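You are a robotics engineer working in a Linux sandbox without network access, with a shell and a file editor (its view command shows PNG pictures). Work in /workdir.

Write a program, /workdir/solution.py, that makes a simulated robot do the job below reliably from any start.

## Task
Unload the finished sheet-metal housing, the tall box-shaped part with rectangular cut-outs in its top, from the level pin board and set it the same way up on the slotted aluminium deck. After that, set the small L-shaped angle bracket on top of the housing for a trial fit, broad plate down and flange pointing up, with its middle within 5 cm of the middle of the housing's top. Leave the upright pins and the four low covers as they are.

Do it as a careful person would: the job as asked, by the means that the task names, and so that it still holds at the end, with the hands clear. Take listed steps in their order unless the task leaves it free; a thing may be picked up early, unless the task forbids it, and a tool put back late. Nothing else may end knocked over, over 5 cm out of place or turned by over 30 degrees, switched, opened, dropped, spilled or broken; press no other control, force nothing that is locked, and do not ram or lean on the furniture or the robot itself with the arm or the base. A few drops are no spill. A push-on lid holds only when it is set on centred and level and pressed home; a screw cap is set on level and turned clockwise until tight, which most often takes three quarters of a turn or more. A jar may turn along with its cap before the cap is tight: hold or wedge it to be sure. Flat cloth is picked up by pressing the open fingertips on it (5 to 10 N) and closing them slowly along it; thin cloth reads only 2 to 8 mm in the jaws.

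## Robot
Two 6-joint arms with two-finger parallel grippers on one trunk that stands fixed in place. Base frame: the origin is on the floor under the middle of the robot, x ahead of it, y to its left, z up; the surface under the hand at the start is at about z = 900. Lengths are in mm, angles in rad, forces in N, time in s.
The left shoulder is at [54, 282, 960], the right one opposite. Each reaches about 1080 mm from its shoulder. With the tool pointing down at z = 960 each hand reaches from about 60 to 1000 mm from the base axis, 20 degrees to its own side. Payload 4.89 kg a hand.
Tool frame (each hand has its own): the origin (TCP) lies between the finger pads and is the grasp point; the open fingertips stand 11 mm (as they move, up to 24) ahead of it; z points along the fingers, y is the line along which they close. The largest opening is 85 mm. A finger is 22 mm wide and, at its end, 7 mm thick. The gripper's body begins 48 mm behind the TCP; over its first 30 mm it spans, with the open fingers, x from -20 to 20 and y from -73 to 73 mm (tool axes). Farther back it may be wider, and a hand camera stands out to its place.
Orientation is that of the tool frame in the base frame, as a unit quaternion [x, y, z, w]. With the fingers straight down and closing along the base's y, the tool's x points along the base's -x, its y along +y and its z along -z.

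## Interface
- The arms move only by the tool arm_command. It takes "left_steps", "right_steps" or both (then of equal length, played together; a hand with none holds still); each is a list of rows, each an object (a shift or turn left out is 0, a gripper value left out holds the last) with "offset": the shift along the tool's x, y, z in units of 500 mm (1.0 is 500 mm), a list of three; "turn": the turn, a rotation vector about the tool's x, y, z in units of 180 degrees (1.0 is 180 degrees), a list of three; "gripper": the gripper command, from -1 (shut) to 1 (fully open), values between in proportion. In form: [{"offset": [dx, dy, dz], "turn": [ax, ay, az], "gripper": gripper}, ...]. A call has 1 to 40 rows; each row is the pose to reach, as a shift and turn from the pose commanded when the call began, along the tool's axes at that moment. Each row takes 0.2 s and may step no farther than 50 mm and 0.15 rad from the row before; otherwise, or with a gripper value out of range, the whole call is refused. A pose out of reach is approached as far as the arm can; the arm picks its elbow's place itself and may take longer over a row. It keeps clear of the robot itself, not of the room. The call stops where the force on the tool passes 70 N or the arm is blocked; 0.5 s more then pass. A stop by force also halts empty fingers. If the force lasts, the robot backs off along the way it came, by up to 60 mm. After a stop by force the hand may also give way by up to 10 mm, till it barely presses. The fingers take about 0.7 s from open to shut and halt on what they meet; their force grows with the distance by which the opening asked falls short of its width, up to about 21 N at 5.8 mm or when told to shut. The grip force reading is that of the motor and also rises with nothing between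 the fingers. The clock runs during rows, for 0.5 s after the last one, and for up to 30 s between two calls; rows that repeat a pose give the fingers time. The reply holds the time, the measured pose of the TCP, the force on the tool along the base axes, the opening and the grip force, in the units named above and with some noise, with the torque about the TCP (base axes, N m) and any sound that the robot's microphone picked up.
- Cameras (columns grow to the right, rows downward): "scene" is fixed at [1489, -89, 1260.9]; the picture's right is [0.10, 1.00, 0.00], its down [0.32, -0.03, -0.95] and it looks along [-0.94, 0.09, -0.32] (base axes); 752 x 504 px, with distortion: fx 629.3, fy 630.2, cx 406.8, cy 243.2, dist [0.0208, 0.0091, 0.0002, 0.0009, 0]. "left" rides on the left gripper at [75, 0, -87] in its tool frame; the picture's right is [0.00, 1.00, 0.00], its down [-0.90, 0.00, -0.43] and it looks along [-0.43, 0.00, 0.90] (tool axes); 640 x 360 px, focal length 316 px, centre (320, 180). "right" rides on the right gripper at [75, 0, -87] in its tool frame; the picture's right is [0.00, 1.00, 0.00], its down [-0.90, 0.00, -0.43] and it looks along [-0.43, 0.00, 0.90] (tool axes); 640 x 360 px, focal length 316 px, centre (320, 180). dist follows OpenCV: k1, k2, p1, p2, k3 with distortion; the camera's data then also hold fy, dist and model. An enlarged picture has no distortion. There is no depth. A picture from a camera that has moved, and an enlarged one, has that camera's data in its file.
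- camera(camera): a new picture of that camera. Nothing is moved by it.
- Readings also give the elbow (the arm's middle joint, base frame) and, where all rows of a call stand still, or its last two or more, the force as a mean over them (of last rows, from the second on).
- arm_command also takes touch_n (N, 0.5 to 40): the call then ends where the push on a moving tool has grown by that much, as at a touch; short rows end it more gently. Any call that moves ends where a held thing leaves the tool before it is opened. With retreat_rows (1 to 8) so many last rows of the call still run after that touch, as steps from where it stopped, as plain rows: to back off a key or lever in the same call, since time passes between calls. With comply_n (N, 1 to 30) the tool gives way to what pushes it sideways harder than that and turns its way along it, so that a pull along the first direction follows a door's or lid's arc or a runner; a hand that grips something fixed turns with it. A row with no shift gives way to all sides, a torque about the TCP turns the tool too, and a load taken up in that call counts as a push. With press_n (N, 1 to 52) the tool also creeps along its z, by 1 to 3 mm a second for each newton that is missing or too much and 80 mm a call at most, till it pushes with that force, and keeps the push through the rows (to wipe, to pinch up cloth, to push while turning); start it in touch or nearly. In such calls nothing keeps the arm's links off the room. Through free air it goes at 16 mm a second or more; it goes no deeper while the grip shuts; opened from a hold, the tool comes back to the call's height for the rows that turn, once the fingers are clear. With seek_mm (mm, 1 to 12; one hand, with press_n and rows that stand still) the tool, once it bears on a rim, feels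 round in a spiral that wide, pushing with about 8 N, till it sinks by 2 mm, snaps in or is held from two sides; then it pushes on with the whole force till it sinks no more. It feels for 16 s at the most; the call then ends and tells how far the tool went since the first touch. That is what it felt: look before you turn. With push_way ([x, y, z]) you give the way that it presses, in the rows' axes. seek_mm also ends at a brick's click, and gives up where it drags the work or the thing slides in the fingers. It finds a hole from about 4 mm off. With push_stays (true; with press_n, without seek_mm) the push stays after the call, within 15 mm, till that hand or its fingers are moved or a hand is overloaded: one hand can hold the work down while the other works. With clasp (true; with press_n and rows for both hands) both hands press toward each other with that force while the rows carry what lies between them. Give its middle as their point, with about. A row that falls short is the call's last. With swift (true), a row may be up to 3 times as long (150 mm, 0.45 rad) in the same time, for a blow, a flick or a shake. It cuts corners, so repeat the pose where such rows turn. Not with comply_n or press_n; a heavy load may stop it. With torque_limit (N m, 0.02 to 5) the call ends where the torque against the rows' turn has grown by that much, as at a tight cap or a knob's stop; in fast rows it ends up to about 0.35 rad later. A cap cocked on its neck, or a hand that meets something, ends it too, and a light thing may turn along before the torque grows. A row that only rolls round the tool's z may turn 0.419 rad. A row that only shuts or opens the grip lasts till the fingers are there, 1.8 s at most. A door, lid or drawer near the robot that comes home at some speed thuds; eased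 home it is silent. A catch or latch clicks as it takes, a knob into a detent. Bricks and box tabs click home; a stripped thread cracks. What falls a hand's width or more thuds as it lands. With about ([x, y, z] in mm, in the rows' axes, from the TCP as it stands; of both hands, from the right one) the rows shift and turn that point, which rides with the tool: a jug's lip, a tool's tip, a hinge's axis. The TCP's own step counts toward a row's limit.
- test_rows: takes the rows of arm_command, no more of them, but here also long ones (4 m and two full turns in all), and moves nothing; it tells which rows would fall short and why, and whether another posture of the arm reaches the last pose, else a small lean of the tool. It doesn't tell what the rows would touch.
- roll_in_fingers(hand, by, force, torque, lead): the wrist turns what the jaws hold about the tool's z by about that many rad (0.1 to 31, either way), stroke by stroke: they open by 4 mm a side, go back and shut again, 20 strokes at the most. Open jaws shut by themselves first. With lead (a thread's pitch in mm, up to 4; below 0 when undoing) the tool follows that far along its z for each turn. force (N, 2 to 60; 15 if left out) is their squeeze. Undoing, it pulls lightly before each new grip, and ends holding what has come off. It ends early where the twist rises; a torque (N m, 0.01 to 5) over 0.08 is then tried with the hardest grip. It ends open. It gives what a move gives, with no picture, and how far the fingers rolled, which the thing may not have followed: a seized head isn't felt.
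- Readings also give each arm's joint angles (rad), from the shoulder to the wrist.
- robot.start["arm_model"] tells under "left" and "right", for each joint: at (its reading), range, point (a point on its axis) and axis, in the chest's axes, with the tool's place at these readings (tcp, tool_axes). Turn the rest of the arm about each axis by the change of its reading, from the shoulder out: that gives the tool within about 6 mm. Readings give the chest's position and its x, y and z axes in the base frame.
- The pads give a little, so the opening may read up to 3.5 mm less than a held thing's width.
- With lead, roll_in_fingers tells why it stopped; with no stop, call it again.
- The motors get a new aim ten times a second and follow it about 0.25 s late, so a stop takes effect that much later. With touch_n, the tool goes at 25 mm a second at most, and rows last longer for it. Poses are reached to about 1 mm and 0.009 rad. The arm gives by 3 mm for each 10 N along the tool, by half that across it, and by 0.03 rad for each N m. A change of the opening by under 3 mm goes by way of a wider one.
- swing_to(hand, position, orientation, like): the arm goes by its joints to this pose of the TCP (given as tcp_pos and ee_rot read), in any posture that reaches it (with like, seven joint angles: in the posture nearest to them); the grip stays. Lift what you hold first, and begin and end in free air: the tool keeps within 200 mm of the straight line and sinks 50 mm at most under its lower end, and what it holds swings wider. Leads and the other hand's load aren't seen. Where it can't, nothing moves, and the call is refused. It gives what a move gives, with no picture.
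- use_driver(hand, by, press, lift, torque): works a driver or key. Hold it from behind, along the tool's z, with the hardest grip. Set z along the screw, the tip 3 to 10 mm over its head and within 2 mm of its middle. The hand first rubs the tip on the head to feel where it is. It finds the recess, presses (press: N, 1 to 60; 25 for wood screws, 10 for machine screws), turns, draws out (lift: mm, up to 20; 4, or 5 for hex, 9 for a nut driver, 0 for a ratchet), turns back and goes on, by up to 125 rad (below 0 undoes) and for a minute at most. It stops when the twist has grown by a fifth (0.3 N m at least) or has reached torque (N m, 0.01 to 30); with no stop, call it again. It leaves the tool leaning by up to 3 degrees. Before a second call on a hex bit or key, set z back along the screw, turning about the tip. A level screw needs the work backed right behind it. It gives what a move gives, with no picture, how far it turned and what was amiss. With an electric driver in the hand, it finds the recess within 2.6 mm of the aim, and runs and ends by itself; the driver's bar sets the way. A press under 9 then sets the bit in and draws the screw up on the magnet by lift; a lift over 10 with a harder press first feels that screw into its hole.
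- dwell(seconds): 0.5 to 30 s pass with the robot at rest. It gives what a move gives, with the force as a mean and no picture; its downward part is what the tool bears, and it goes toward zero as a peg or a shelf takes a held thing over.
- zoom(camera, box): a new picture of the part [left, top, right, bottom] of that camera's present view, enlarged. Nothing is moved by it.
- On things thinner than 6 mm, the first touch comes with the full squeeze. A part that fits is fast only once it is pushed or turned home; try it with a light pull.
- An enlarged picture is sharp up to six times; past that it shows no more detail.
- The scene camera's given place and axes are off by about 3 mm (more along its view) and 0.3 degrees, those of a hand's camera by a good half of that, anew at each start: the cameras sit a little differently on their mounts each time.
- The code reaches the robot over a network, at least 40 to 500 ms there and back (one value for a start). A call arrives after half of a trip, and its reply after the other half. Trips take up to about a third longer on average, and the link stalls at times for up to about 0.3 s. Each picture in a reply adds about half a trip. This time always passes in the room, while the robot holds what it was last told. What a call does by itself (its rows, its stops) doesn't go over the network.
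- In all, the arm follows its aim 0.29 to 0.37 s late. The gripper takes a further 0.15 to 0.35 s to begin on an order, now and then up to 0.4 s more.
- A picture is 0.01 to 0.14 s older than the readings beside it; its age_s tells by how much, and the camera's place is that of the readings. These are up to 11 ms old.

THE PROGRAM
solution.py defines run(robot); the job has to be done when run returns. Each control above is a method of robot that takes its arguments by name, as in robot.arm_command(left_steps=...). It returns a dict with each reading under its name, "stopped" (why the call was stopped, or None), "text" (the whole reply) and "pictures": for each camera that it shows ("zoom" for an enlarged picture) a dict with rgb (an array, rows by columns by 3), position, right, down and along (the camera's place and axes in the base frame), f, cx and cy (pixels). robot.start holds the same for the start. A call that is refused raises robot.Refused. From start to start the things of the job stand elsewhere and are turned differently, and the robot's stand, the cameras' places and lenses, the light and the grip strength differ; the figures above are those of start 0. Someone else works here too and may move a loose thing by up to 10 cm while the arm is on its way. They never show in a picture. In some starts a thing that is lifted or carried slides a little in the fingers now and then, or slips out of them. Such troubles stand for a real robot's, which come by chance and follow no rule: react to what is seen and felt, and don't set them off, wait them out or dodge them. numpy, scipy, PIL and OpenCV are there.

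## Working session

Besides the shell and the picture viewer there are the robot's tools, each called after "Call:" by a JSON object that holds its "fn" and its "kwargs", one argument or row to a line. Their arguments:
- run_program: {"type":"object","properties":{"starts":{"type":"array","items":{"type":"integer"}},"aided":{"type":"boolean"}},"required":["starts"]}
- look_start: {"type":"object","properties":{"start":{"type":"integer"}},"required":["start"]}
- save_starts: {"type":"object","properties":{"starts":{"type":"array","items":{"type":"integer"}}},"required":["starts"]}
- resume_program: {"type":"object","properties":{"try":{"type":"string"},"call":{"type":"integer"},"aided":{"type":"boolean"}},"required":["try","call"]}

Start 0 reads:
time_s: 0.0
left_tcp_pos: [532.6, 264.6, 1196.1]
left_ee_rot: [0.0, 1.0, 0.0, 0.0]
left_force: [0.3, -0.3, 0.1]
left_moment: [0.04, 0.01, -0.03]
left_finger_gap: 85.4
left_finger_force: 0.0
left_joint angles: [0.045, -0.023, 0.0, 1.457, 1.435, 1.571, 0.045]
left_elbow: [49.1, 414.5, 1384.5]
right_tcp_pos: [505.6, -242.5, 1152.5]
right_ee_rot: [0.0, 1.0, 0.0, 0.0]
right_force: [-0.5, -0.1, 0.7]
right_moment: [0.01, -0.01, 0.02]
right_finger_gap: 85.3
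right_finger_force: 0.0
right_joint angles: [0.096, -0.075, 0.0, 1.618, 1.543, 1.571, 0.096]
right_elbow: [28.1, -416.0, 1385.4]
chest position: [0.1, 0.0, 959.9]
chest axes: [[1.0, 0.0, 0.0], [0.0, 1.0, 0.0], [0.0, 0.0, 1.0]]
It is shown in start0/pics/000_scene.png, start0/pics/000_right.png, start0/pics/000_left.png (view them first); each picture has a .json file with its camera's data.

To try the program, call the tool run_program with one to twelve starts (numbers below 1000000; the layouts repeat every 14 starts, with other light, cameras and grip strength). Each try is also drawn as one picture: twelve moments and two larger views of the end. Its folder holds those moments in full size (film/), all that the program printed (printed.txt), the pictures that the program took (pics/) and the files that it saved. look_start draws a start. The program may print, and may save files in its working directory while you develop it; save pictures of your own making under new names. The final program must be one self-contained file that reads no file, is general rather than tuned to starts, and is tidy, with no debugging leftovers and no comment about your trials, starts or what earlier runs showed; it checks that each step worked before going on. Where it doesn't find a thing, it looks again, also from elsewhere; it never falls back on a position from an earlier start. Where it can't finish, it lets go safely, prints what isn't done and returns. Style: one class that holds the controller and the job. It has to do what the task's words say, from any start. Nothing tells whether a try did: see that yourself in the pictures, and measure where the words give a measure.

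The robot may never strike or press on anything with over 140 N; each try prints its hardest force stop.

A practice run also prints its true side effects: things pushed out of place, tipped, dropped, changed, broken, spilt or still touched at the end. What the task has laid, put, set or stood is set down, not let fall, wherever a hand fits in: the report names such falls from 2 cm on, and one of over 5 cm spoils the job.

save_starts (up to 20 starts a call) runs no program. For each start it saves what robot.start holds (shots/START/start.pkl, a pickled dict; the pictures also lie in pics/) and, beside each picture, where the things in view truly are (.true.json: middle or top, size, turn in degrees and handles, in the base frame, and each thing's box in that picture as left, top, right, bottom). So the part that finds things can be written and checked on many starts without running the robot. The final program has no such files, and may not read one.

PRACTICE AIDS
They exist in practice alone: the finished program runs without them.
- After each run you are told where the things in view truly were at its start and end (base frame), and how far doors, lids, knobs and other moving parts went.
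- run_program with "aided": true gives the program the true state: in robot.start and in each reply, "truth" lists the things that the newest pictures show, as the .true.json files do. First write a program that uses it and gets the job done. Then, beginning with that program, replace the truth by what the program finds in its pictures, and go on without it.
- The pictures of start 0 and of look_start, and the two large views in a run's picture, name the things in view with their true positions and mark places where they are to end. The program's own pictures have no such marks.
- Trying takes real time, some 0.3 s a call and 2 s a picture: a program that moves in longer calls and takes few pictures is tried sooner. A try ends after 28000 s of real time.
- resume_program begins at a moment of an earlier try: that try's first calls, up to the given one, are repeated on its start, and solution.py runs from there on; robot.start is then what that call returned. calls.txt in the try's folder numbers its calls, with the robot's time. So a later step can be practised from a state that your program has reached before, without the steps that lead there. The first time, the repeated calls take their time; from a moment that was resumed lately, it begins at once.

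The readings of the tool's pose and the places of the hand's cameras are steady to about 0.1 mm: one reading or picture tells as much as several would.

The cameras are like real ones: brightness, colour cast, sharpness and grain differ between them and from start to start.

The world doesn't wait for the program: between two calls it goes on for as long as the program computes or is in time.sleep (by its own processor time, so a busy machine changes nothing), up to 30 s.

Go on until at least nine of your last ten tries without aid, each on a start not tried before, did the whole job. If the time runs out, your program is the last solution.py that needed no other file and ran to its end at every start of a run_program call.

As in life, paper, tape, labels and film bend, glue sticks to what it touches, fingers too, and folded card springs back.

```bash
cd /workdir; ls -laR . | head -50; for f in start0/pics/*.json; do echo $f; cat $f; echo; done; nproc; free -g; python3 -c "import cv2,numpy,scipy,sys;print(cv2.__version__,numpy.__version__,scipy.__version__,sys.version)"
```

```text
.:
total 16
drwxr-xr-x  4 agent agent 4096 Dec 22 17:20 .
drwxr-xr-x 22 root  root  4096 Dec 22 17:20 ..
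drwxr-xr-x  2 agent agent 4096 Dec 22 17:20 pics
drwxr-xr-x  3 agent agent 4096 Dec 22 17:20 start0

./pics:
total 8
drwxr-xr-x 2 agent agent 4096 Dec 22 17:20 .
drwxr-xr-x 4 agent agent 4096 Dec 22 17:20 ..

./start0:
total 12
drwxr-xr-x 3 agent agent 4096 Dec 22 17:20 .
drwxr-xr-x 4 agent agent 4096 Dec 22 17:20 ..
drwxr-xr-x 2 agent agent 4096 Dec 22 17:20 pics

./start0/pics:
total 996
drwxr-xr-x 2 agent agent   4096 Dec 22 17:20 .
drwxr-xr-x 3 agent agent   4096 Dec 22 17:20 ..
-rw-r--r-- 1 agent agent    194 Jan  1  1970 000_left.json
-rw-r--r-- 1 agent agent 241809 Jan  1  1970 000_left.png
-rw-r--r-- 1 agent agent    195 Jan  1  1970 000_right.json
-rw-r--r-- 1 agent agent 252189 Jan  1  1970 000_right.png
-rw-r--r-- 1 agent agent    271 Jan  1  1970 000_scene.json
-rw-r--r-- 1 agent agent 496785 Jan  1  1970 000_scene.png
start0/pics/000_left.json
{"position": [457.3, 264.8, 1283.2], "right": [-0.0011, 1.0, -0.001], "down": [0.9026, 0.0014, 0.4303], "along": [0.4303, -0.0004, -0.9026], "f": 316.4, "cx": 320.0, "cy": 180.0, "age_s": 0.078}
start0/pics/000_right.json
{"position": [430.6, -242.2, 1239.9], "right": [-0.0009, 1.0, -0.001], "down": [0.9026, 0.0013, 0.4306], "along": [0.4306, -0.0005, -0.9026], "f": 316.4, "cx": 320.0, "cy": 180.0, "age_s": 0.072}
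start0/pics/000_scene.json
{"position": [1489.0, -89.0, 1260.9], "right": [0.0981, 0.9952, 0.0], "down": [0.3164, -0.0312, -0.9481], "along": [-0.9435, 0.093, -0.318], "f": 629.3, "cx": 406.8, "cy": 243.2, "fy": 630.2, "dist": [0.0208, 0.0091, 0.0002, 0.0009, 0], "model": "radial", "age_s": 0.088}
2
               total        used        free      shared  buff/cache   available
Mem:               3           0           3           0           0           3
Swap:              0           0           0
4.12.0 2.3.5 1.16.1 3.13.15 (main, Aug  5 2026, 12:25:43) [GCC 15.3.0]
```

View /workdir/start0/pics/000_scene.png

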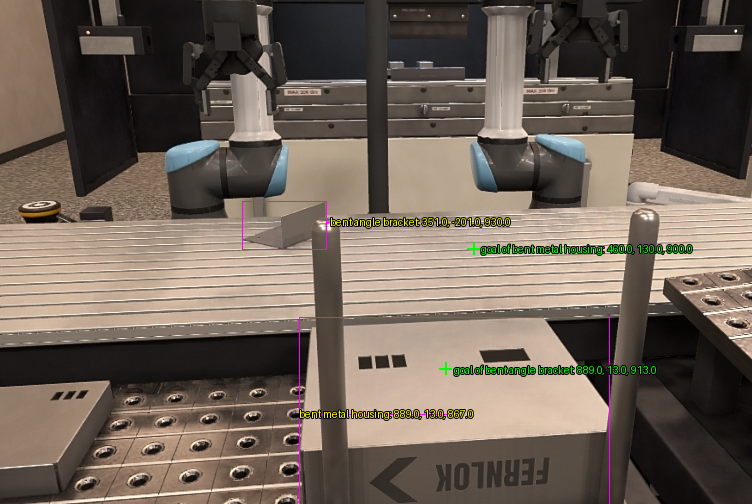

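View /workdir/start0/pics/000_right.png

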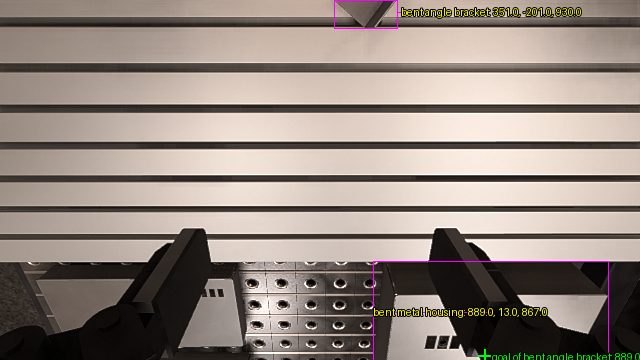

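View /workdir/start0/pics/000_left.png

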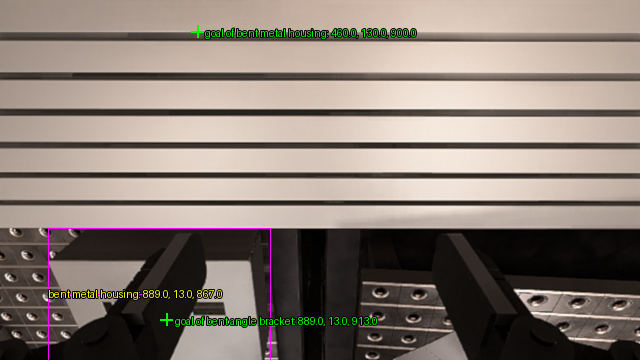

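Call:
{"fn": "save_starts", "kwargs": {
  "starts": [0,1,2,3,4,5,6,7,8,9,10,11,12,13]
}}

```text
shots/0: start.pkl, pics/000_scene.true.json, pics/000_right.true.json, pics/000_left.true.json
shots/1: start.pkl, pics/000_scene.true.json, pics/000_right.true.json, pics/000_left.true.json
shots/2: start.pkl, pics/000_scene.true.json, pics/000_right.true.json, pics/000_left.true.json
shots/3: start.pkl, pics/000_scene.true.json, pics/000_right.true.json, pics/000_left.true.json
shots/4: start.pkl, pics/000_scene.true.json, pics/000_right.true.json, pics/000_left.true.json
shots/5: start.pkl, pics/000_scene.true.json, pics/000_right.true.json, pics/000_left.true.json
shots/6: start.pkl, pics/000_scene.true.json, pics/000_right.true.json, pics/000_left.true.json
shots/7: start.pkl, pics/000_scene.true.json, pics/000_right.true.json, pics/000_left.true.json
shots/8: start.pkl, pics/000_scene.true.json, pics/000_right.true.json, pics/000_left.true.json
shots/9: start.pkl, pics/000_scene.true.json, pics/000_right.true.json, pics/000_left.true.json
shots/10: start.pkl, pics/000_scene.true.json, pics/000_right.true.json, pics/000_left.true.json
shots/11: start.pkl, pics/000_scene.true.json, pics/000_right.true.json, pics/000_left.true.json
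shots/12: start.pkl, pics/000_scene.true.json, pics/000_right.true.json, pics/000_left.true.json
shots/13: start.pkl, pics/000_scene.true.json, pics/000_right.true.json, pics/000_left.true.json
```

```bash
cd /workdir; ls shots/0 shots/0/pics; cat shots/0/pics/*.true.json; echo; python3 -c "
import pickle
d=pickle.load(open('shots/0/start.pkl','rb'))
for k,v in d.items():
    if k=='pictures':
        for c,p in v.items(): print(c,{a:(b.shape if a=='rgb' else b) for a,b in p.items()})
    else: print(k,':',v)
"
for i in $(seq 0 13); do echo $i; cat shots/$i/pics/000_scene.true.json | tr -d '\n ' ; echo; done
```

```text
shots/0:
pics
start.pkl

shots/0/pics:
000_left.json
000_left.png
000_left.true.json
000_right.json
000_right.png
000_right.true.json
000_scene.json
000_scene.png
000_scene.true.json
{"time_s": 0.0, "things": [{"name": "bent metal housing", "centre": [889.0, 13.0, 867.0], "size": [300.0, 248.0, 85.0], "yaw": 90.0, "tilt": 0, "foot_top_z": [825.0, 910.0], "box": [48, 228, 270, 360]}, {"name": "slotted aluminium deck", "top": [460.0, 130.0, 900.0], "size": [1640.0, 440.0], "yaw": 90.0}, {"name": "bent angle bracket", "centre": [351.0, -201.0, 930.0], "size": [100.0, 120.0, 60.0], "yaw": -128.0, "tilt": 0, "foot_top_z": [900.0, 960.0]}]}{"time_s": 0.0, "things": [{"name": "bent metal housing", "centre": [889.0, 13.0, 867.0], "size": [300.0, 248.0, 85.0], "yaw": 90.0, "tilt": 0, "foot_top_z": [825.0, 910.0], "box": [373, 261, 608, 360]}, {"name": "slotted aluminium deck", "top": [460.0, 130.0, 900.0], "size": [1640.0, 440.0], "yaw": 90.0}, {"name": "bent angle bracket", "centre": [351.0, -201.0, 930.0], "size": [100.0, 120.0, 60.0], "yaw": -128.0, "tilt": 0, "foot_top_z": [900.0, 960.0], "box": [334, 0, 397, 28]}]}{"time_s": 0.0, "things": [{"name": "bent metal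 housing", "centre": [889.0, 13.0, 867.0], "size": [300.0, 248.0, 85.0], "yaw": 90.0, "tilt": 0, "foot_top_z": [825.0, 910.0], "box": [299, 317, 609, 516]}, {"name": "slotted aluminium deck", "top": [460.0, 130.0, 900.0], "size": [1640.0, 440.0], "yaw": 90.0}, {"name": "bent angle bracket", "centre": [351.0, -201.0, 930.0], "size": [100.0, 120.0, 60.0], "yaw": -128.0, "tilt": 0, "foot_top_z": [900.0, 960.0], "box": [242, 201, 326, 249]}]}
stopped : None
text : time_s: 0.0
left_tcp_pos: [532.6, 264.6, 1196.1]
left_ee_rot: [0.0, 1.0, 0.0, 0.0]
left_force: [0.3, -0.3, 0.1]
left_moment: [0.04, 0.01, -0.03]
left_finger_gap: 85.4
left_finger_force: 0.0
left_joint angles: [0.045, -0.023, 0.0, 1.457, 1.435, 1.571, 0.045]
left_elbow: [49.1, 414.5, 1384.5]
right_tcp_pos: [505.6, -242.5, 1152.5]
right_ee_rot: [0.0, 1.0, 0.0, 0.0]
right_force: [-0.5, -0.1, 0.7]
right_moment: [0.01, -0.01, 0.02]
right_finger_gap: 85.3
right_finger_force: 0.0
right_joint angles: [0.096, -0.075, 0.0, 1.618, 1.543, 1.571, 0.096]
right_elbow: [28.1, -416.0, 1385.4]
chest position: [0.1, 0.0, 959.9]
chest axes: [[1.0, 0.0, 0.0], [0.0, 1.0, 0.0], [0.0, 0.0, 1.0]]
time_s : 0.0
left_tcp_pos : [532.6, 264.6, 1196.1]
left_ee_rot : [0.0, 1.0, 0.0, 0.0]
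left_force : [0.3, -0.3, 0.1]
left_moment : [0.04, 0.01, -0.03]
left_finger_gap : 85.4
left_finger_force : 0.0
left_joint angles : [0.045, -0.023, 0.0, 1.457, 1.435, 1.571, 0.045]
left_elbow : [49.1, 414.5, 1384.5]
right_tcp_pos : [505.6, -242.5, 1152.5]
right_ee_rot : [0.0, 1.0, 0.0, 0.0]
right_force : [-0.5, -0.1, 0.7]
right_moment : [0.01, -0.01, 0.02]
right_finger_gap : 85.3
right_finger_force : 0.0
right_joint angles : [0.096, -0.075, 0.0, 1.618, 1.543, 1.571, 0.096]
right_elbow : [28.1, -416.0, 1385.4]
chest position : [0.1, 0.0, 959.9]
chest axes : [[1.0, 0.0, 0.0], [0.0, 1.0, 0.0], [0.0, 0.0, 1.0]]
scene {'position': array([1489. ,  -89. , 1260.9]), 'right': array([0.0981, 0.9952, 0.    ]), 'down': array([ 0.3164, -0.0312, -0.9481]), 'along': array([-0.9435,  0.093 , -0.318 ]), 'f': 629.3, 'cx': 406.8, 'cy': 243.2, 'fy': 630.2, 'dist': array([0.0208, 0.0091, 0.0002, 0.0009, 0.    ]), 'model': 'radial', 'age_s': 0.088, 'rgb': (504, 752, 3)}
right {'position': array([ 430.6, -242.2, 1239.9]), 'right': array([-9.e-04,  1.e+00, -1.e-03]), 'down': array([0.9026, 0.0013, 0.4306]), 'along': array([ 4.306e-01, -5.000e-04, -9.026e-01]), 'f': 316.4, 'cx': 320.0, 'cy': 180.0, 'age_s': 0.072, 'rgb': (360, 640, 3)}
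left {'position': array([ 457.3,  264.8, 1283.2]), 'right': array([-0.0011,  1.    , -0.001 ]), 'down': array([0.9026, 0.0014, 0.4303]), 'along': array([ 4.303e-01, -4.000e-04, -9.026e-01]), 'f': 316.4, 'cx': 320.0, 'cy': 180.0, 'age_s': 0.078, 'rgb': (360, 640, 3)}
arm_model : {'left': {'at': [0.04468, -0.02199, 0.0, 1.45683, 1.43484, 1.5708, 0.04468], 'range': [[-2.96706, 2.96706], [-1.65806, 1.95477], [0.0, 0.0], [0.03491, 2.86234], [-1.15192, 4.76475], [-2.96706, 2.96706], [-3.05433, 3.05433]], 'point': [[60.0, 420.0, 0.0], [53.8, 282.1, 0.0], [53.8, 282.1, 0.0], [50.3, 413.4, 424.9], [438.3, 396.1, 478.1], [432.6, 269.2, 478.1], [532.6, 264.7, 378.1]], 'axis': [[0.0, 0.0, -1.0], [0.0447, 0.999, 0.0], [0.0, 0.0, 0.0], [0.0447, 0.999, 0.0], [-0.0447, -0.999, 0.0], [0.999, -0.0447, 0.0001], [-0.0001, 0.0001, 1.0]], 'slides': [False, False, False, False, False, False, False], 'tcp': [532.6, 264.7, 236.0], 'tool_axes': [[-1.0, 0.0, -0.0001], [0.0, 1.0, -0.0001], [0.0001, -0.0001, -1.0]]}, 'right': {'at': [0.09599, -0.07435, 0.0, 1.61722, 1.54305, 1.5708, 0.09599], 'range': [[-2.96706, 2.96706], [-1.65806, 1.95477], [0.0, 0.0], [0.03491, 2.86234], [-1.15192, 4.76475], [-2.96706, 2.96706], [-3.05433, 3.05433]], 'point': [[60.0, -420.0, 0.0], [46.8, -282.6, 0.0], [46.8, -282.6, 0.0], [27.9, -416.1, 423.8], [418.0, -378.5, 434.7], [405.8, -252.1, 434.7], [505.4, -242.5, 334.7]], 'axis': [[0.0, 0.0, 1.0], [-0.0958, 0.9954, 0.0], [0.0, 0.0, 0.0], [-0.0958, 0.9954, 0.0], [0.0958, -0.9954, 0.0], [-0.9954, -0.0958, 0.0], [0.0, 0.0001, -1.0]], 'slides': [False, False, False, False, False, False, False], 'tcp': [505.4, -242.5, 192.7], 'tool_axes': [[-1.0, 0.0, 0.0], [0.0, 1.0, 0.0001], [0.0, 0.0001, -1.0]]}}
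0
{"time_s":0.0,"things":[{"name":"bentmetalhousing","centre":[889.0,13.0,867.0],"size":[300.0,248.0,85.0],"yaw":90.0,"tilt":0,"foot_top_z":[825.0,910.0],"box":[299,317,609,516]},{"name":"slottedaluminiumdeck","top":[460.0,130.0,900.0],"size":[1640.0,440.0],"yaw":90.0},{"name":"bentanglebracket","centre":[351.0,-201.0,930.0],"size":[100.0,120.0,60.0],"yaw":-128.0,"tilt":0,"foot_top_z":[900.0,960.0],"box":[242,201,326,249]}]}
1
{"time_s":0.0,"things":[{"name":"bentmetalhousing","centre":[889.0,113.0,867.0],"size":[300.0,248.0,85.0],"yaw":90.0,"tilt":0,"foot_top_z":[825.0,910.0],"box":[-5,323,372,520]},{"name":"slottedaluminiumdeck","top":[460.0,230.0,900.0],"size":[1640.0,440.0],"yaw":90.0},{"name":"bentanglebracket","centre":[444.0,-308.0,930.0],"size":[100.0,120.0,60.0],"yaw":-177.0,"tilt":0,"foot_top_z":[900.0,960.0],"box":[267,191,355,239]},{"name":"gaugeprobe","centre":[635.0,-668.0,1145.0],"moves":"slides","axis":[0.0,0.0,-1.0],"now":-0.0,"shut_open":[0.0,28.0],"box":[104,76,115,91]},{"name":"locatingpin","centre":[1027.0,249.0,964.0],"size":[22.0,22.0,319.0],"yaw":90.0,"tilt":0,"foot_top_z":[805.0,1124.0],"box":[32,281,69,519]}]}
2
{"time_s":0.0,"things":[{"name":"bentmetalhousing","centre":[839.0,63.0,867.0],"size":[300.0,248.0,85.0],"yaw":90.0,"tilt":0,"foot_top_z":[825.0,910.0],"box":[340,311,613,510]},{"name":"slottedaluminiumdeck","top":[410.0,180.0,900.0],"size":[1640.0,440.0],"yaw":90.0},{"name":"bentanglebracket","centre":[426.0,-169.0,930.0],"size":[100.0,120.0,60.0],"yaw":-31.0,"tilt":0,"foot_top_z":[900.0,960.0],"box":[266,192,350,253]}]}
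3
{"time_s":0.0,"things":[{"name":"bentmetalhousing","centre":[939.0,13.0,867.0],"size":[300.0,248.0,85.0],"yaw":90.0,"tilt":0,"foot_top_z":[825.0,910.0],"box":[466,246,674,352]},{"name":"slottedaluminiumdeck","top":[510.0,130.0,900.0],"size":[1640.0,440.0],"yaw":90.0},{"name":"bentanglebracket","centre":[537.0,-439.0,930.0],"size":[100.0,120.0,60.0],"yaw":159.0,"tilt":0,"foot_top_z":[900.0,960.0],"box":[338,346,450,454]}]}
4
{"time_s":0.0,"things":[{"name":"bentmetalhousing","centre":[839.0,13.0,867.0],"size":[300.0,248.0,85.0],"yaw":90.0,"tilt":0,"foot_top_z":[825.0,910.0],"box":[3,338,326,520]},{"name":"slottedaluminiumdeck","top":[410.0,130.0,900.0],"size":[1640.0,440.0],"yaw":90.0},{"name":"bentanglebracket","centre":[527.0,-327.0,930.0],"size":[100.0,120.0,60.0],"yaw":170.0,"tilt":0,"foot_top_z":[900.0,960.0],"box":[224,231,310,289]}]}
5
{"time_s":0.0,"things":[{"name":"bentmetalhousing","centre":[939.0,63.0,867.0],"size":[300.0,248.0,85.0],"yaw":90.0,"tilt":0,"foot_top_z":[825.0,910.0],"box":[173,339,551,515]},{"name":"slottedaluminiumdeck","top":[510.0,180.0,900.0],"size":[1640.0,440.0],"yaw":90.0},{"name":"bentanglebracket","centre":[631.0,-233.0,930.0],"size":[100.0,120.0,60.0],"yaw":148.0,"tilt":0,"foot_top_z":[900.0,960.0],"box":[222,240,321,300]}]}
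6
{"time_s":0.0,"things":[{"name":"bentmetalhousing","centre":[839.0,13.0,867.0],"size":[300.0,248.0,85.0],"yaw":90.0,"tilt":0,"foot_top_z":[825.0,910.0],"box":[147,283,334,463]},{"name":"slottedaluminiumdeck","top":[410.0,130.0,900.0],"size":[1640.0,440.0],"yaw":90.0},{"name":"bentanglebracket","centre":[445.0,-406.0,930.0],"size":[100.0,120.0,60.0],"yaw":-11.0,"tilt":0,"foot_top_z":[900.0,960.0],"box":[356,172,407,221]}]}
7
{"time_s":0.0,"things":[{"name":"bentmetalhousing","centre":[889.0,63.0,867.0],"size":[300.0,248.0,85.0],"yaw":90.0,"tilt":0,"foot_top_z":[825.0,910.0],"box":[349,311,637,516]},{"name":"slottedaluminiumdeck","top":[460.0,180.0,900.0],"size":[1640.0,440.0],"yaw":90.0},{"name":"bentanglebracket","centre":[359.0,-185.0,930.0],"size":[100.0,120.0,60.0],"yaw":-97.0,"tilt":0,"foot_top_z":[900.0,960.0],"box":[262,187,325,237]}]}
8
{"time_s":0.0,"things":[{"name":"bentmetalhousing","centre":[889.0,63.0,867.0],"size":[300.0,248.0,85.0],"yaw":90.0,"tilt":0,"foot_top_z":[825.0,910.0],"box":[374,289,661,502]},{"name":"slottedaluminiumdeck","top":[460.0,180.0,900.0],"size":[1640.0,440.0],"yaw":90.0},{"name":"bentanglebracket","centre":[408.0,-102.0,930.0],"size":[100.0,120.0,60.0],"yaw":-68.0,"tilt":0,"foot_top_z":[900.0,960.0],"box":[292,179,367,238]}]}
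9
{"time_s":0.0,"things":[{"name":"bentmetalhousing","centre":[889.0,63.0,867.0],"size":[300.0,248.0,85.0],"yaw":90.0,"tilt":0,"foot_top_z":[825.0,910.0],"box":[90,313,343,517]},{"name":"slottedaluminiumdeck","top":[460.0,180.0,900.0],"size":[1640.0,440.0],"yaw":90.0},{"name":"bentanglebracket","centre":[407.0,-407.0,930.0],"size":[100.0,120.0,60.0],"yaw":6.0,"tilt":0,"foot_top_z":[900.0,960.0],"box":[360,191,426,237]}]}
10
{"time_s":0.0,"things":[{"name":"bentmetalhousing","centre":[839.0,63.0,867.0],"size":[300.0,248.0,85.0],"yaw":90.0,"tilt":0,"foot_top_z":[825.0,910.0],"box":[88,319,358,517]},{"name":"slottedaluminiumdeck","top":[410.0,180.0,900.0],"size":[1640.0,440.0],"yaw":90.0},{"name":"bentanglebracket","centre":[604.0,-389.0,930.0],"size":[100.0,120.0,60.0],"yaw":69.0,"tilt":0,"foot_top_z":[900.0,960.0],"box":[241,193,306,246]}]}
11
{"time_s":0.0,"things":[{"name":"bentmetalhousing","centre":[939.0,113.0,867.0],"size":[300.0,248.0,85.0],"yaw":90.0,"tilt":0,"foot_top_z":[825.0,910.0],"box":[384,281,698,513]},{"name":"slottedaluminiumdeck","top":[510.0,230.0,900.0],"size":[1640.0,440.0],"yaw":90.0},{"name":"bentanglebracket","centre":[660.0,-124.0,930.0],"size":[100.0,120.0,60.0],"yaw":-30.0,"tilt":0,"foot_top_z":[900.0,960.0],"box":[242,235,340,308]}]}
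12
{"time_s":0.0,"things":[{"name":"bentmetalhousing","centre":[889.0,63.0,867.0],"size":[300.0,248.0,85.0],"yaw":90.0,"tilt":0,"foot_top_z":[825.0,910.0],"box":[385,307,639,498]},{"name":"slottedaluminiumdeck","top":[460.0,180.0,900.0],"size":[1640.0,440.0],"yaw":90.0},{"name":"bentanglebracket","centre":[291.0,-293.0,930.0],"size":[100.0,120.0,60.0],"yaw":-83.0,"tilt":0,"foot_top_z":[900.0,960.0],"box":[248,167,296,217]}]}
13
{"time_s":0.0,"things":[{"name":"bentmetalhousing","centre":[889.0,63.0,867.0],"size":[300.0,248.0,85.0],"yaw":90.0,"tilt":0,"foot_top_z":[825.0,910.0],"box":[461,273,690,389]},{"name":"slottedaluminiumdeck","top":[460.0,180.0,900.0],"size":[1640.0,440.0],"yaw":90.0},{"name":"bentanglebracket","centre":[578.0,-275.0,930.0],"size":[100.0,120.0,60.0],"yaw":8.0,"tilt":0,"foot_top_z":[900.0,960.0],"box":[368,339,502,437]}]}
```

```bash
cd /workdir; mkdir -p dev; python3 -c "
import cv2,numpy as np
for n,ids in enumerate([range(0,6),range(6,12),range(12,14)]):
    ims=[cv2.imread(f'shots/{i}/pics/000_scene.png') for i in ids]
    print([i.shape for i in ims])
    ims=[cv2.resize(i,(752,504)) for i in ims]
    rows=[np.hstack(ims[k:k+2]) for k in range(0,len(ims),2)]
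    cv2.imwrite(f'dev/m{n}.png',np.vstack(rows))
"
```

```text
[(504, 752, 3), (504, 752, 3), (504, 752, 3), (504, 752, 3), (504, 752, 3), (504, 752, 3)]
[(504, 752, 3), (504, 752, 3), (504, 752, 3), (504, 752, 3), (504, 752, 3), (504, 752, 3)]
[(504, 752, 3), (504, 752, 3)]
```

View /workdir/dev/m0.png

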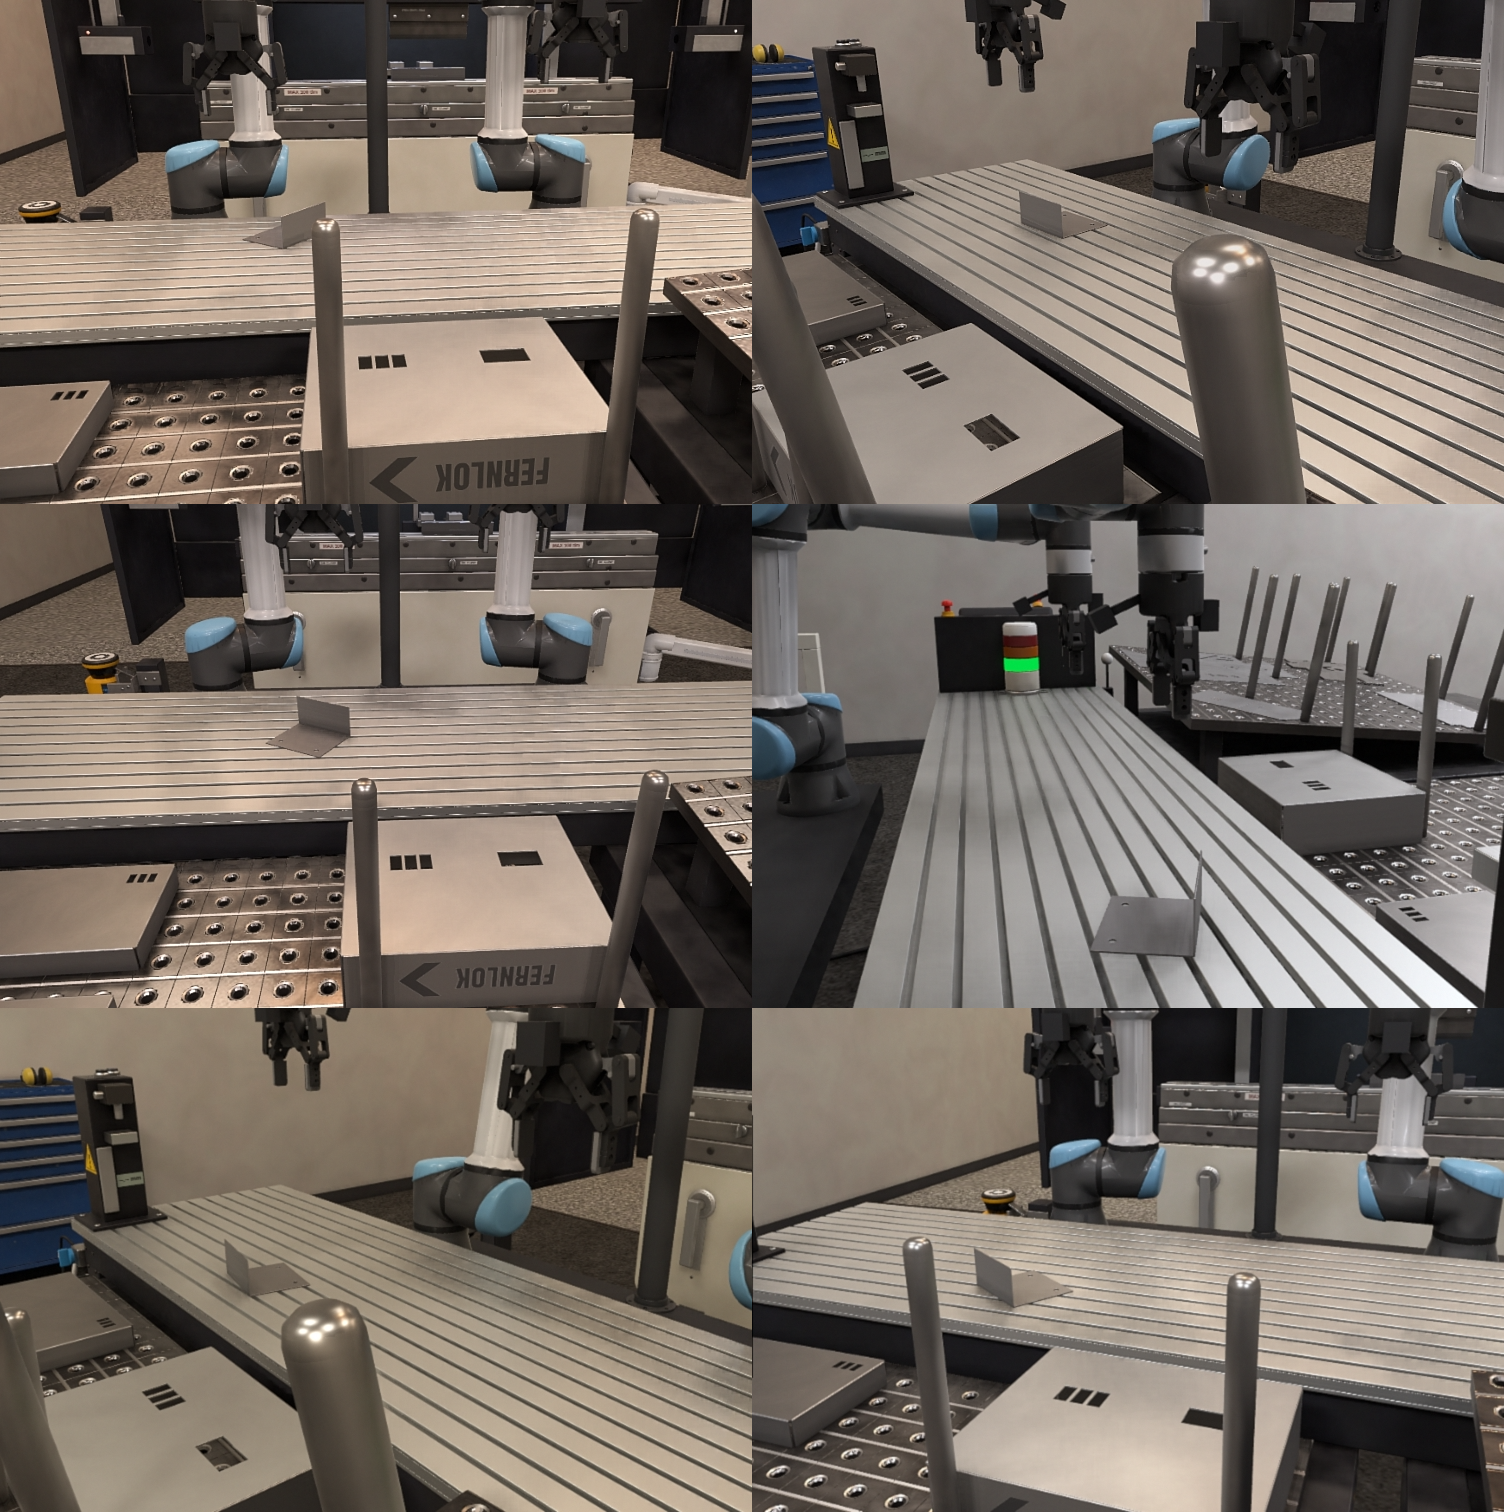

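View /workdir/dev/m1.png

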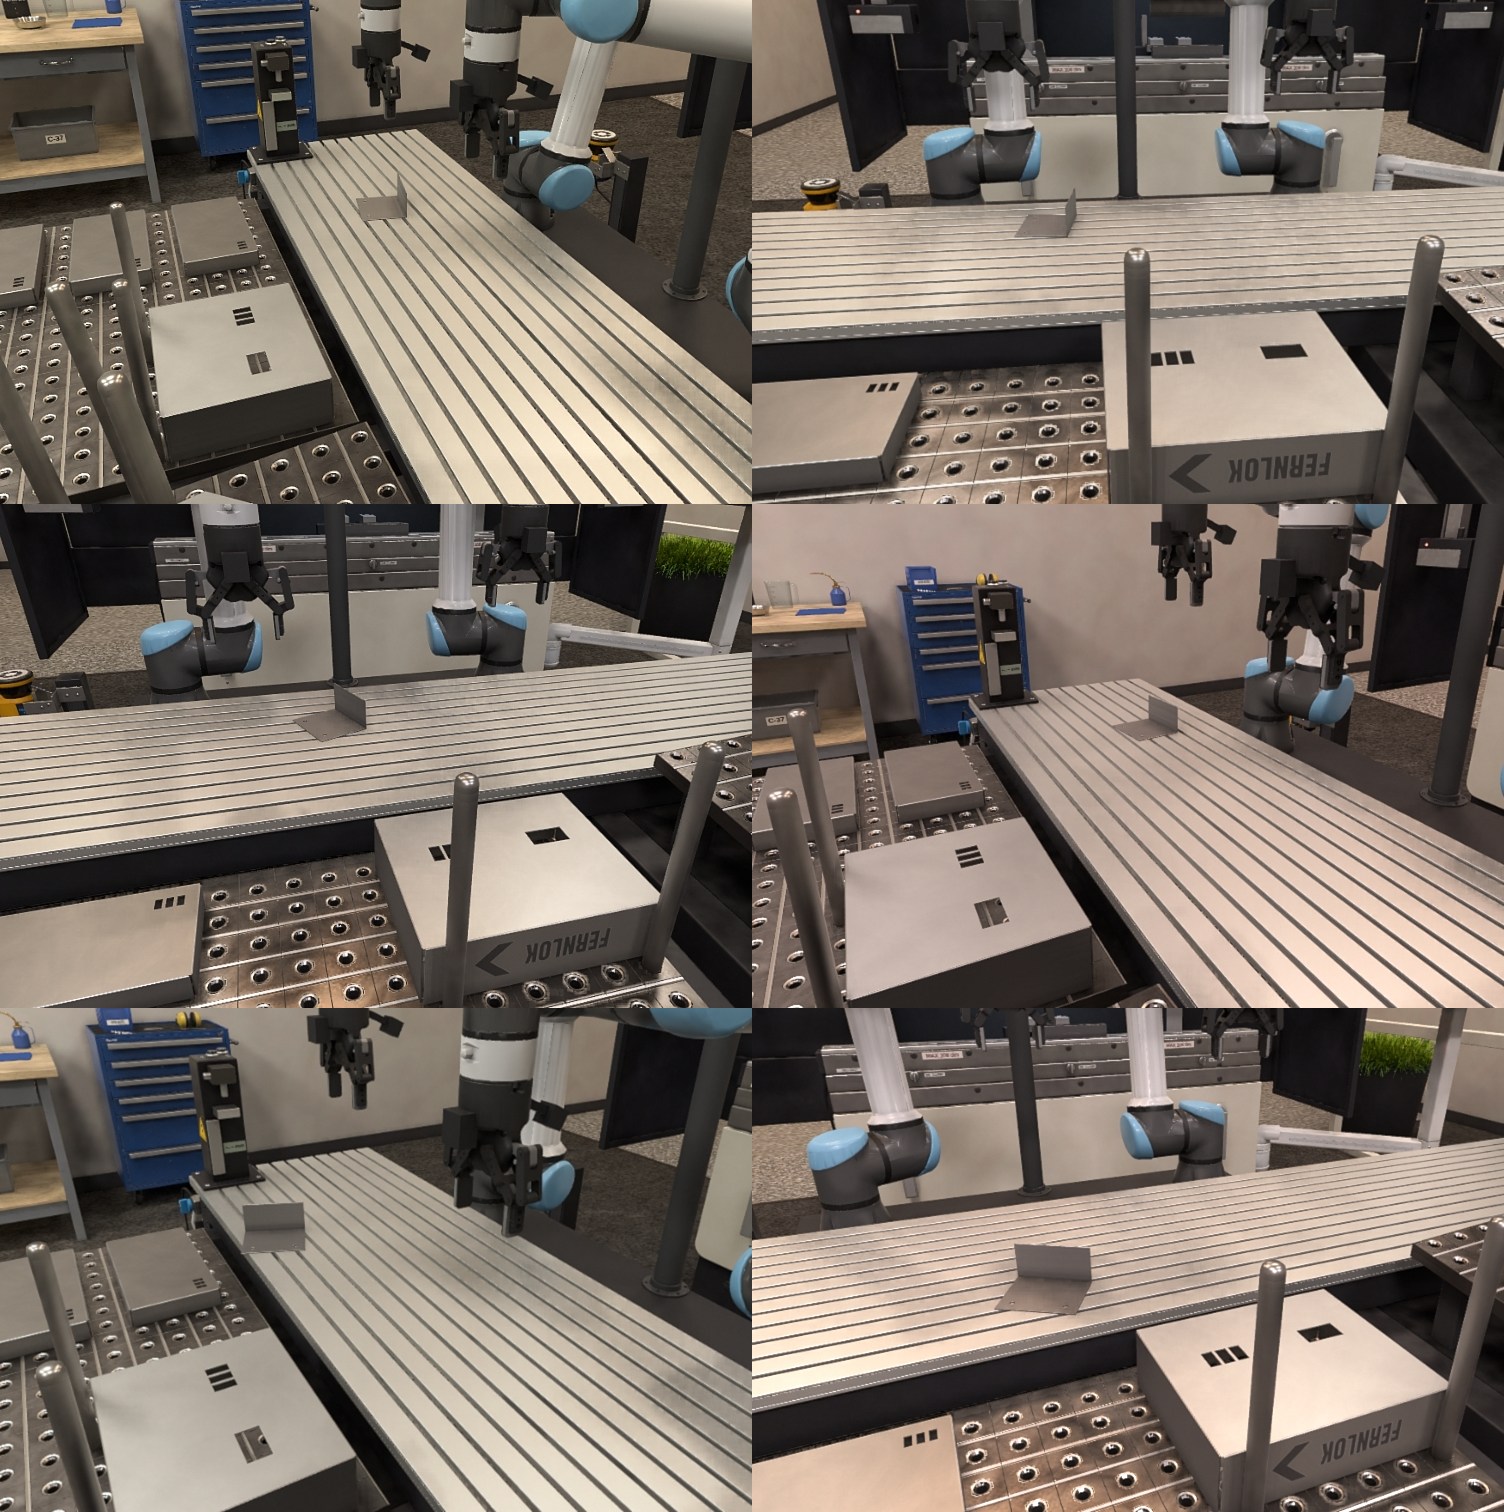

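View /workdir/dev/m2.png

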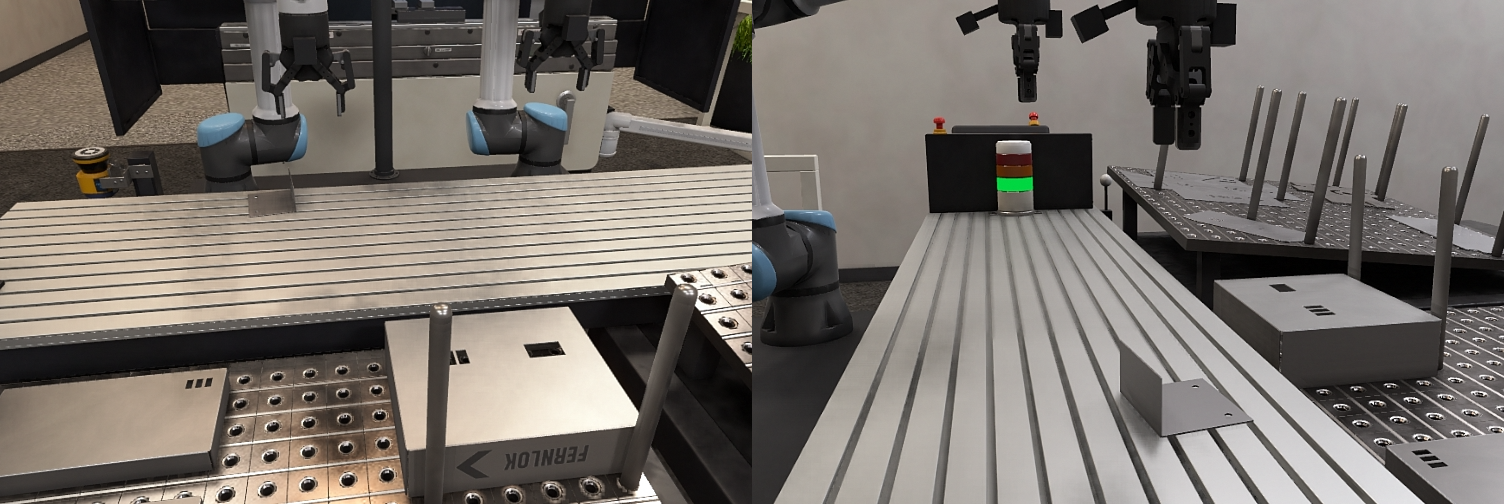

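```bash
cd /workdir; python3 -c "
import pickle,numpy as np,json
np.set_printoptions(precision=2,suppress=True)
for i in range(14):
    d=pickle.load(open(f'shots/{i}/start.pkl','rb'))
    p=d['pictures']
    print(i,d['left_tcp_pos'],d['left_ee_rot'],d['right_tcp_pos'],d['right_ee_rot'],d['chest position'],p['scene']['position'],p['scene']['f'],p['left']['f'],p['right']['f'],p['left'].get('dist'))
    print('   ',d['left_joint angles'],d['right_joint angles'])
names={}
for i in range(14):
  for c in ['scene','left','right']:
    for t in json.load(open(f'shots/{i}/pics/000_{c}.true.json'))['things']:
        if t['name'] not in ('bent metal housing','slotted aluminium deck','bent angle bracket'): print(i,c,t)
"
python3 -c "
import cv2,numpy as np
ims=[np.hstack([cv2.imread(f'/workdir/shots/{i}/pics/000_{c}.png') for c in ('right','left')]) for i in (1,3,6,11)]
cv2.imwrite('/workdir/dev/h0.png',np.vstack(ims))
"
```

```text
0 [532.6, 264.6, 1196.1] [0.0, 1.0, 0.0, 0.0] [505.6, -242.5, 1152.5] [0.0, 1.0, 0.0, 0.0] [0.1, 0.0, 959.9] [1489.   -89.  1260.9] 629.3 316.4 316.4 None
    [0.045, -0.023, 0.0, 1.457, 1.435, 1.571, 0.045] [0.096, -0.075, 0.0, 1.618, 1.543, 1.571, 0.096]
1 [614.3, 266.0, 1148.6] [0.0, 1.0, 0.0, 0.0] [576.0, -230.6, 1167.6] [0.0, 1.0, 0.0, 0.0] [-0.1, 0.1, 959.9] [1120.9  716.  1296.1] 721.2 316.4 316.4 None
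    [0.035, 0.159, 0.0, 1.384, 1.543, 1.571, 0.037] [0.106, 0.099, 0.0, 1.403, 1.503, 1.571, 0.106]
2 [436.7, 184.0, 1242.4] [0.0, 1.0, 0.0, 0.0] [456.6, -129.1, 1218.1] [0.0, 1.0, 0.0, 0.001] [-0.1, 0.1, 960.0] [1411.6  -43.4 1375.2] 580.6 316.4 316.4 None
    [0.253, -0.127, 0.0, 1.433, 1.304, 1.571, 0.253] [0.356, -0.028, 0.0, 1.407, 1.379, 1.571, 0.356]
3 [542.2, 142.0, 1098.4] [0.0, 1.0, 0.0, 0.0] [602.8, -279.8, 1100.5] [0.0, 1.0, 0.0, 0.0] [-0.1, -0.1, 960.2] [  382.2 -1096.6  1249.2] 721.2 316.4 316.4 None
    [0.279, 0.119, 0.0, 1.559, 1.677, 1.571, 0.279] [0.012, 0.127, 0.0, 1.543, 1.67, 1.571, 0.012]
4 [510.1, 232.4, 1187.4] [0.0, 1.0, 0.0, 0.0] [478.8, -291.4, 1215.8] [0.0, 1.0, 0.0, 0.0] [0.1, 0.2, 960.0] [1059.   659.8 1317.3] 721.2 316.4 316.4 None
    [0.117, -0.049, 0.0, 1.504, 1.456, 1.571, 0.117] [-0.012, -0.159, 0.0, 1.529, 1.37, 1.571, -0.012]
5 [492.8, 266.9, 1162.0] [0.0, 1.0, 0.0, 0.0] [526.9, -191.2, 1176.3] [0.0, 1.0, 0.0, 0.0] [-0.0, 0.1, 959.9] [1492.9  284.7 1279.7] 689.2 316.4 316.4 None
    [0.044, -0.124, 0.0, 1.637, 1.513, 1.571, 0.044] [0.195, 0.028, 0.0, 1.457, 1.485, 1.571, 0.195]
6 [458.1, 123.0, 1205.7] [0.0, 1.0, 0.0, 0.0] [473.5, -299.6, 1169.1] [0.0, 1.0, 0.0, 0.0] [0.0, -0.0, 960.0] [ 914.2 1011.6 1586.3] 721.2 316.4 316.4 None
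    [0.368, -0.021, 0.0, 1.429, 1.41, 1.571, 0.368] [-0.033, -0.194, 0.0, 1.677, 1.485, 1.571, -0.033]
7 [495.2, 263.1, 1176.8] [0.0, 1.0, 0.0, 0.0] [513.8, -224.1, 1162.0] [0.0, 1.0, 0.0, 0.0] [0.2, -0.2, 960.1] [1477.2  -86.3 1320.6] 598.4 316.4 316.4 None
    [0.052, -0.112, 0.0, 1.59, 1.478, 1.571, 0.052] [0.133, -0.037, 0.0, 1.559, 1.522, 1.571, 0.133]
8 [512.4, 227.1, 1153.6] [0.0, 1.0, 0.0, 0.0] [571.2, -235.2, 1137.3] [0.0, 1.0, 0.0, 0.0] [-0.1, 0.0, 959.8] [1416.1 -214.6 1371.2] 555.1 316.4 316.4 None
    [0.127, -0.044, 0.0, 1.587, 1.543, 1.571, 0.127] [0.098, 0.082, 0.0, 1.499, 1.581, 1.571, 0.098]
9 [511.2, 229.9, 1179.4] [0.0, 1.0, 0.0, 0.0] [440.8, -175.8, 1216.8] [0.0, 1.0, 0.0, 0.001] [-0.0, 0.0, 960.1] [ 951.1  740.2 1333.3] 596.3 316.4 316.4 None
    [0.122, -0.045, 0.0, 1.522, 1.477, 1.571, 0.122] [0.271, -0.124, 0.0, 1.497, 1.375, 1.571, 0.271]
10 [530.7, 180.0, 1160.2] [0.0, 1.0, 0.0, 0.0] [521.1, -206.3, 1211.9] [0.0, 1.0, 0.0, 0.0] [0.1, -0.1, 960.0] [ 937.6  699.2 1434.4] 621.4 316.4 316.4 None
    [0.215, 0.045, 0.0, 1.48, 1.525, 1.571, 0.215] [0.168, 0.01, 0.0, 1.384, 1.395, 1.571, 0.168]
11 [480.1, 289.3, 1206.8] [0.0, 1.0, 0.0, 0.0] [376.9, -91.9, 1228.1] [0.0, 1.0, 0.0, 0.0] [0.1, 0.0, 960.0] [1454.2 -260.6 1347.6] 603.3 316.4 316.4 None
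    [-0.009, -0.159, 0.0, 1.552, 1.393, 1.571, -0.009] [0.504, -0.108, 0.0, 1.454, 1.346, 1.571, 0.504]
12 [500.5, 252.6, 1197.9] [0.0, 1.0, 0.0, 0.0] [530.9, -179.9, 1178.0] [0.0, 1.0, 0.0, 0.0] [-0.1, -0.0, 959.9] [1450.4 -149.2 1439.8] 555.7 316.4 316.4 None
    [0.075, -0.086, 0.0, 1.511, 1.426, 1.571, 0.075] [0.215, 0.049, 0.0, 1.431, 1.48, 1.571, 0.215]
13 [450.1, 149.6, 1224.3] [-0.001, 1.0, 0.0, 0.0] [563.9, -287.2, 1180.9] [0.0, 1.0, 0.0, 0.0] [-0.2, -0.0, 960.0] [ 386.2 -960.  1209.8] 721.2 316.4 316.4 None
    [0.319, -0.066, 0.0, 1.426, 1.36, 1.571, 0.321] [-0.003, 0.031, 0.0, 1.443, 1.473, 1.571, -0.003]
1 scene {'name': 'gauge probe', 'centre': [635.0, -668.0, 1145.0], 'moves': 'slides', 'axis': [0.0, 0.0, -1.0], 'now': -0.0, 'shut_open': [0.0, 28.0], 'box': [104, 76, 115, 91]}
1 scene {'name': 'locating pin', 'centre': [1027.0, 249.0, 964.0], 'size': [22.0, 22.0, 319.0], 'yaw': 90.0, 'tilt': 0, 'foot_top_z': [805.0, 1124.0], 'box': [32, 281, 69, 519]}
1 left {'name': 'gauge probe', 'centre': [635.0, -668.0, 1145.0], 'moves': 'slides', 'axis': [0.0, 0.0, -1.0], 'now': -0.0, 'shut_open': [0.0, 28.0]}
1 left {'name': 'locating pin', 'centre': [1027.0, 249.0, 964.0], 'size': [22.0, 22.0, 319.0], 'yaw': 90.0, 'tilt': 0, 'foot_top_z': [805.0, 1124.0]}
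1 right {'name': 'gauge probe', 'centre': [635.0, -668.0, 1145.0], 'moves': 'slides', 'axis': [0.0, 0.0, -1.0], 'now': -0.0, 'shut_open': [0.0, 28.0]}
1 right {'name': 'locating pin', 'centre': [1027.0, 249.0, 964.0], 'size': [22.0, 22.0, 319.0], 'yaw': 90.0, 'tilt': 0, 'foot_top_z': [805.0, 1124.0]}
```

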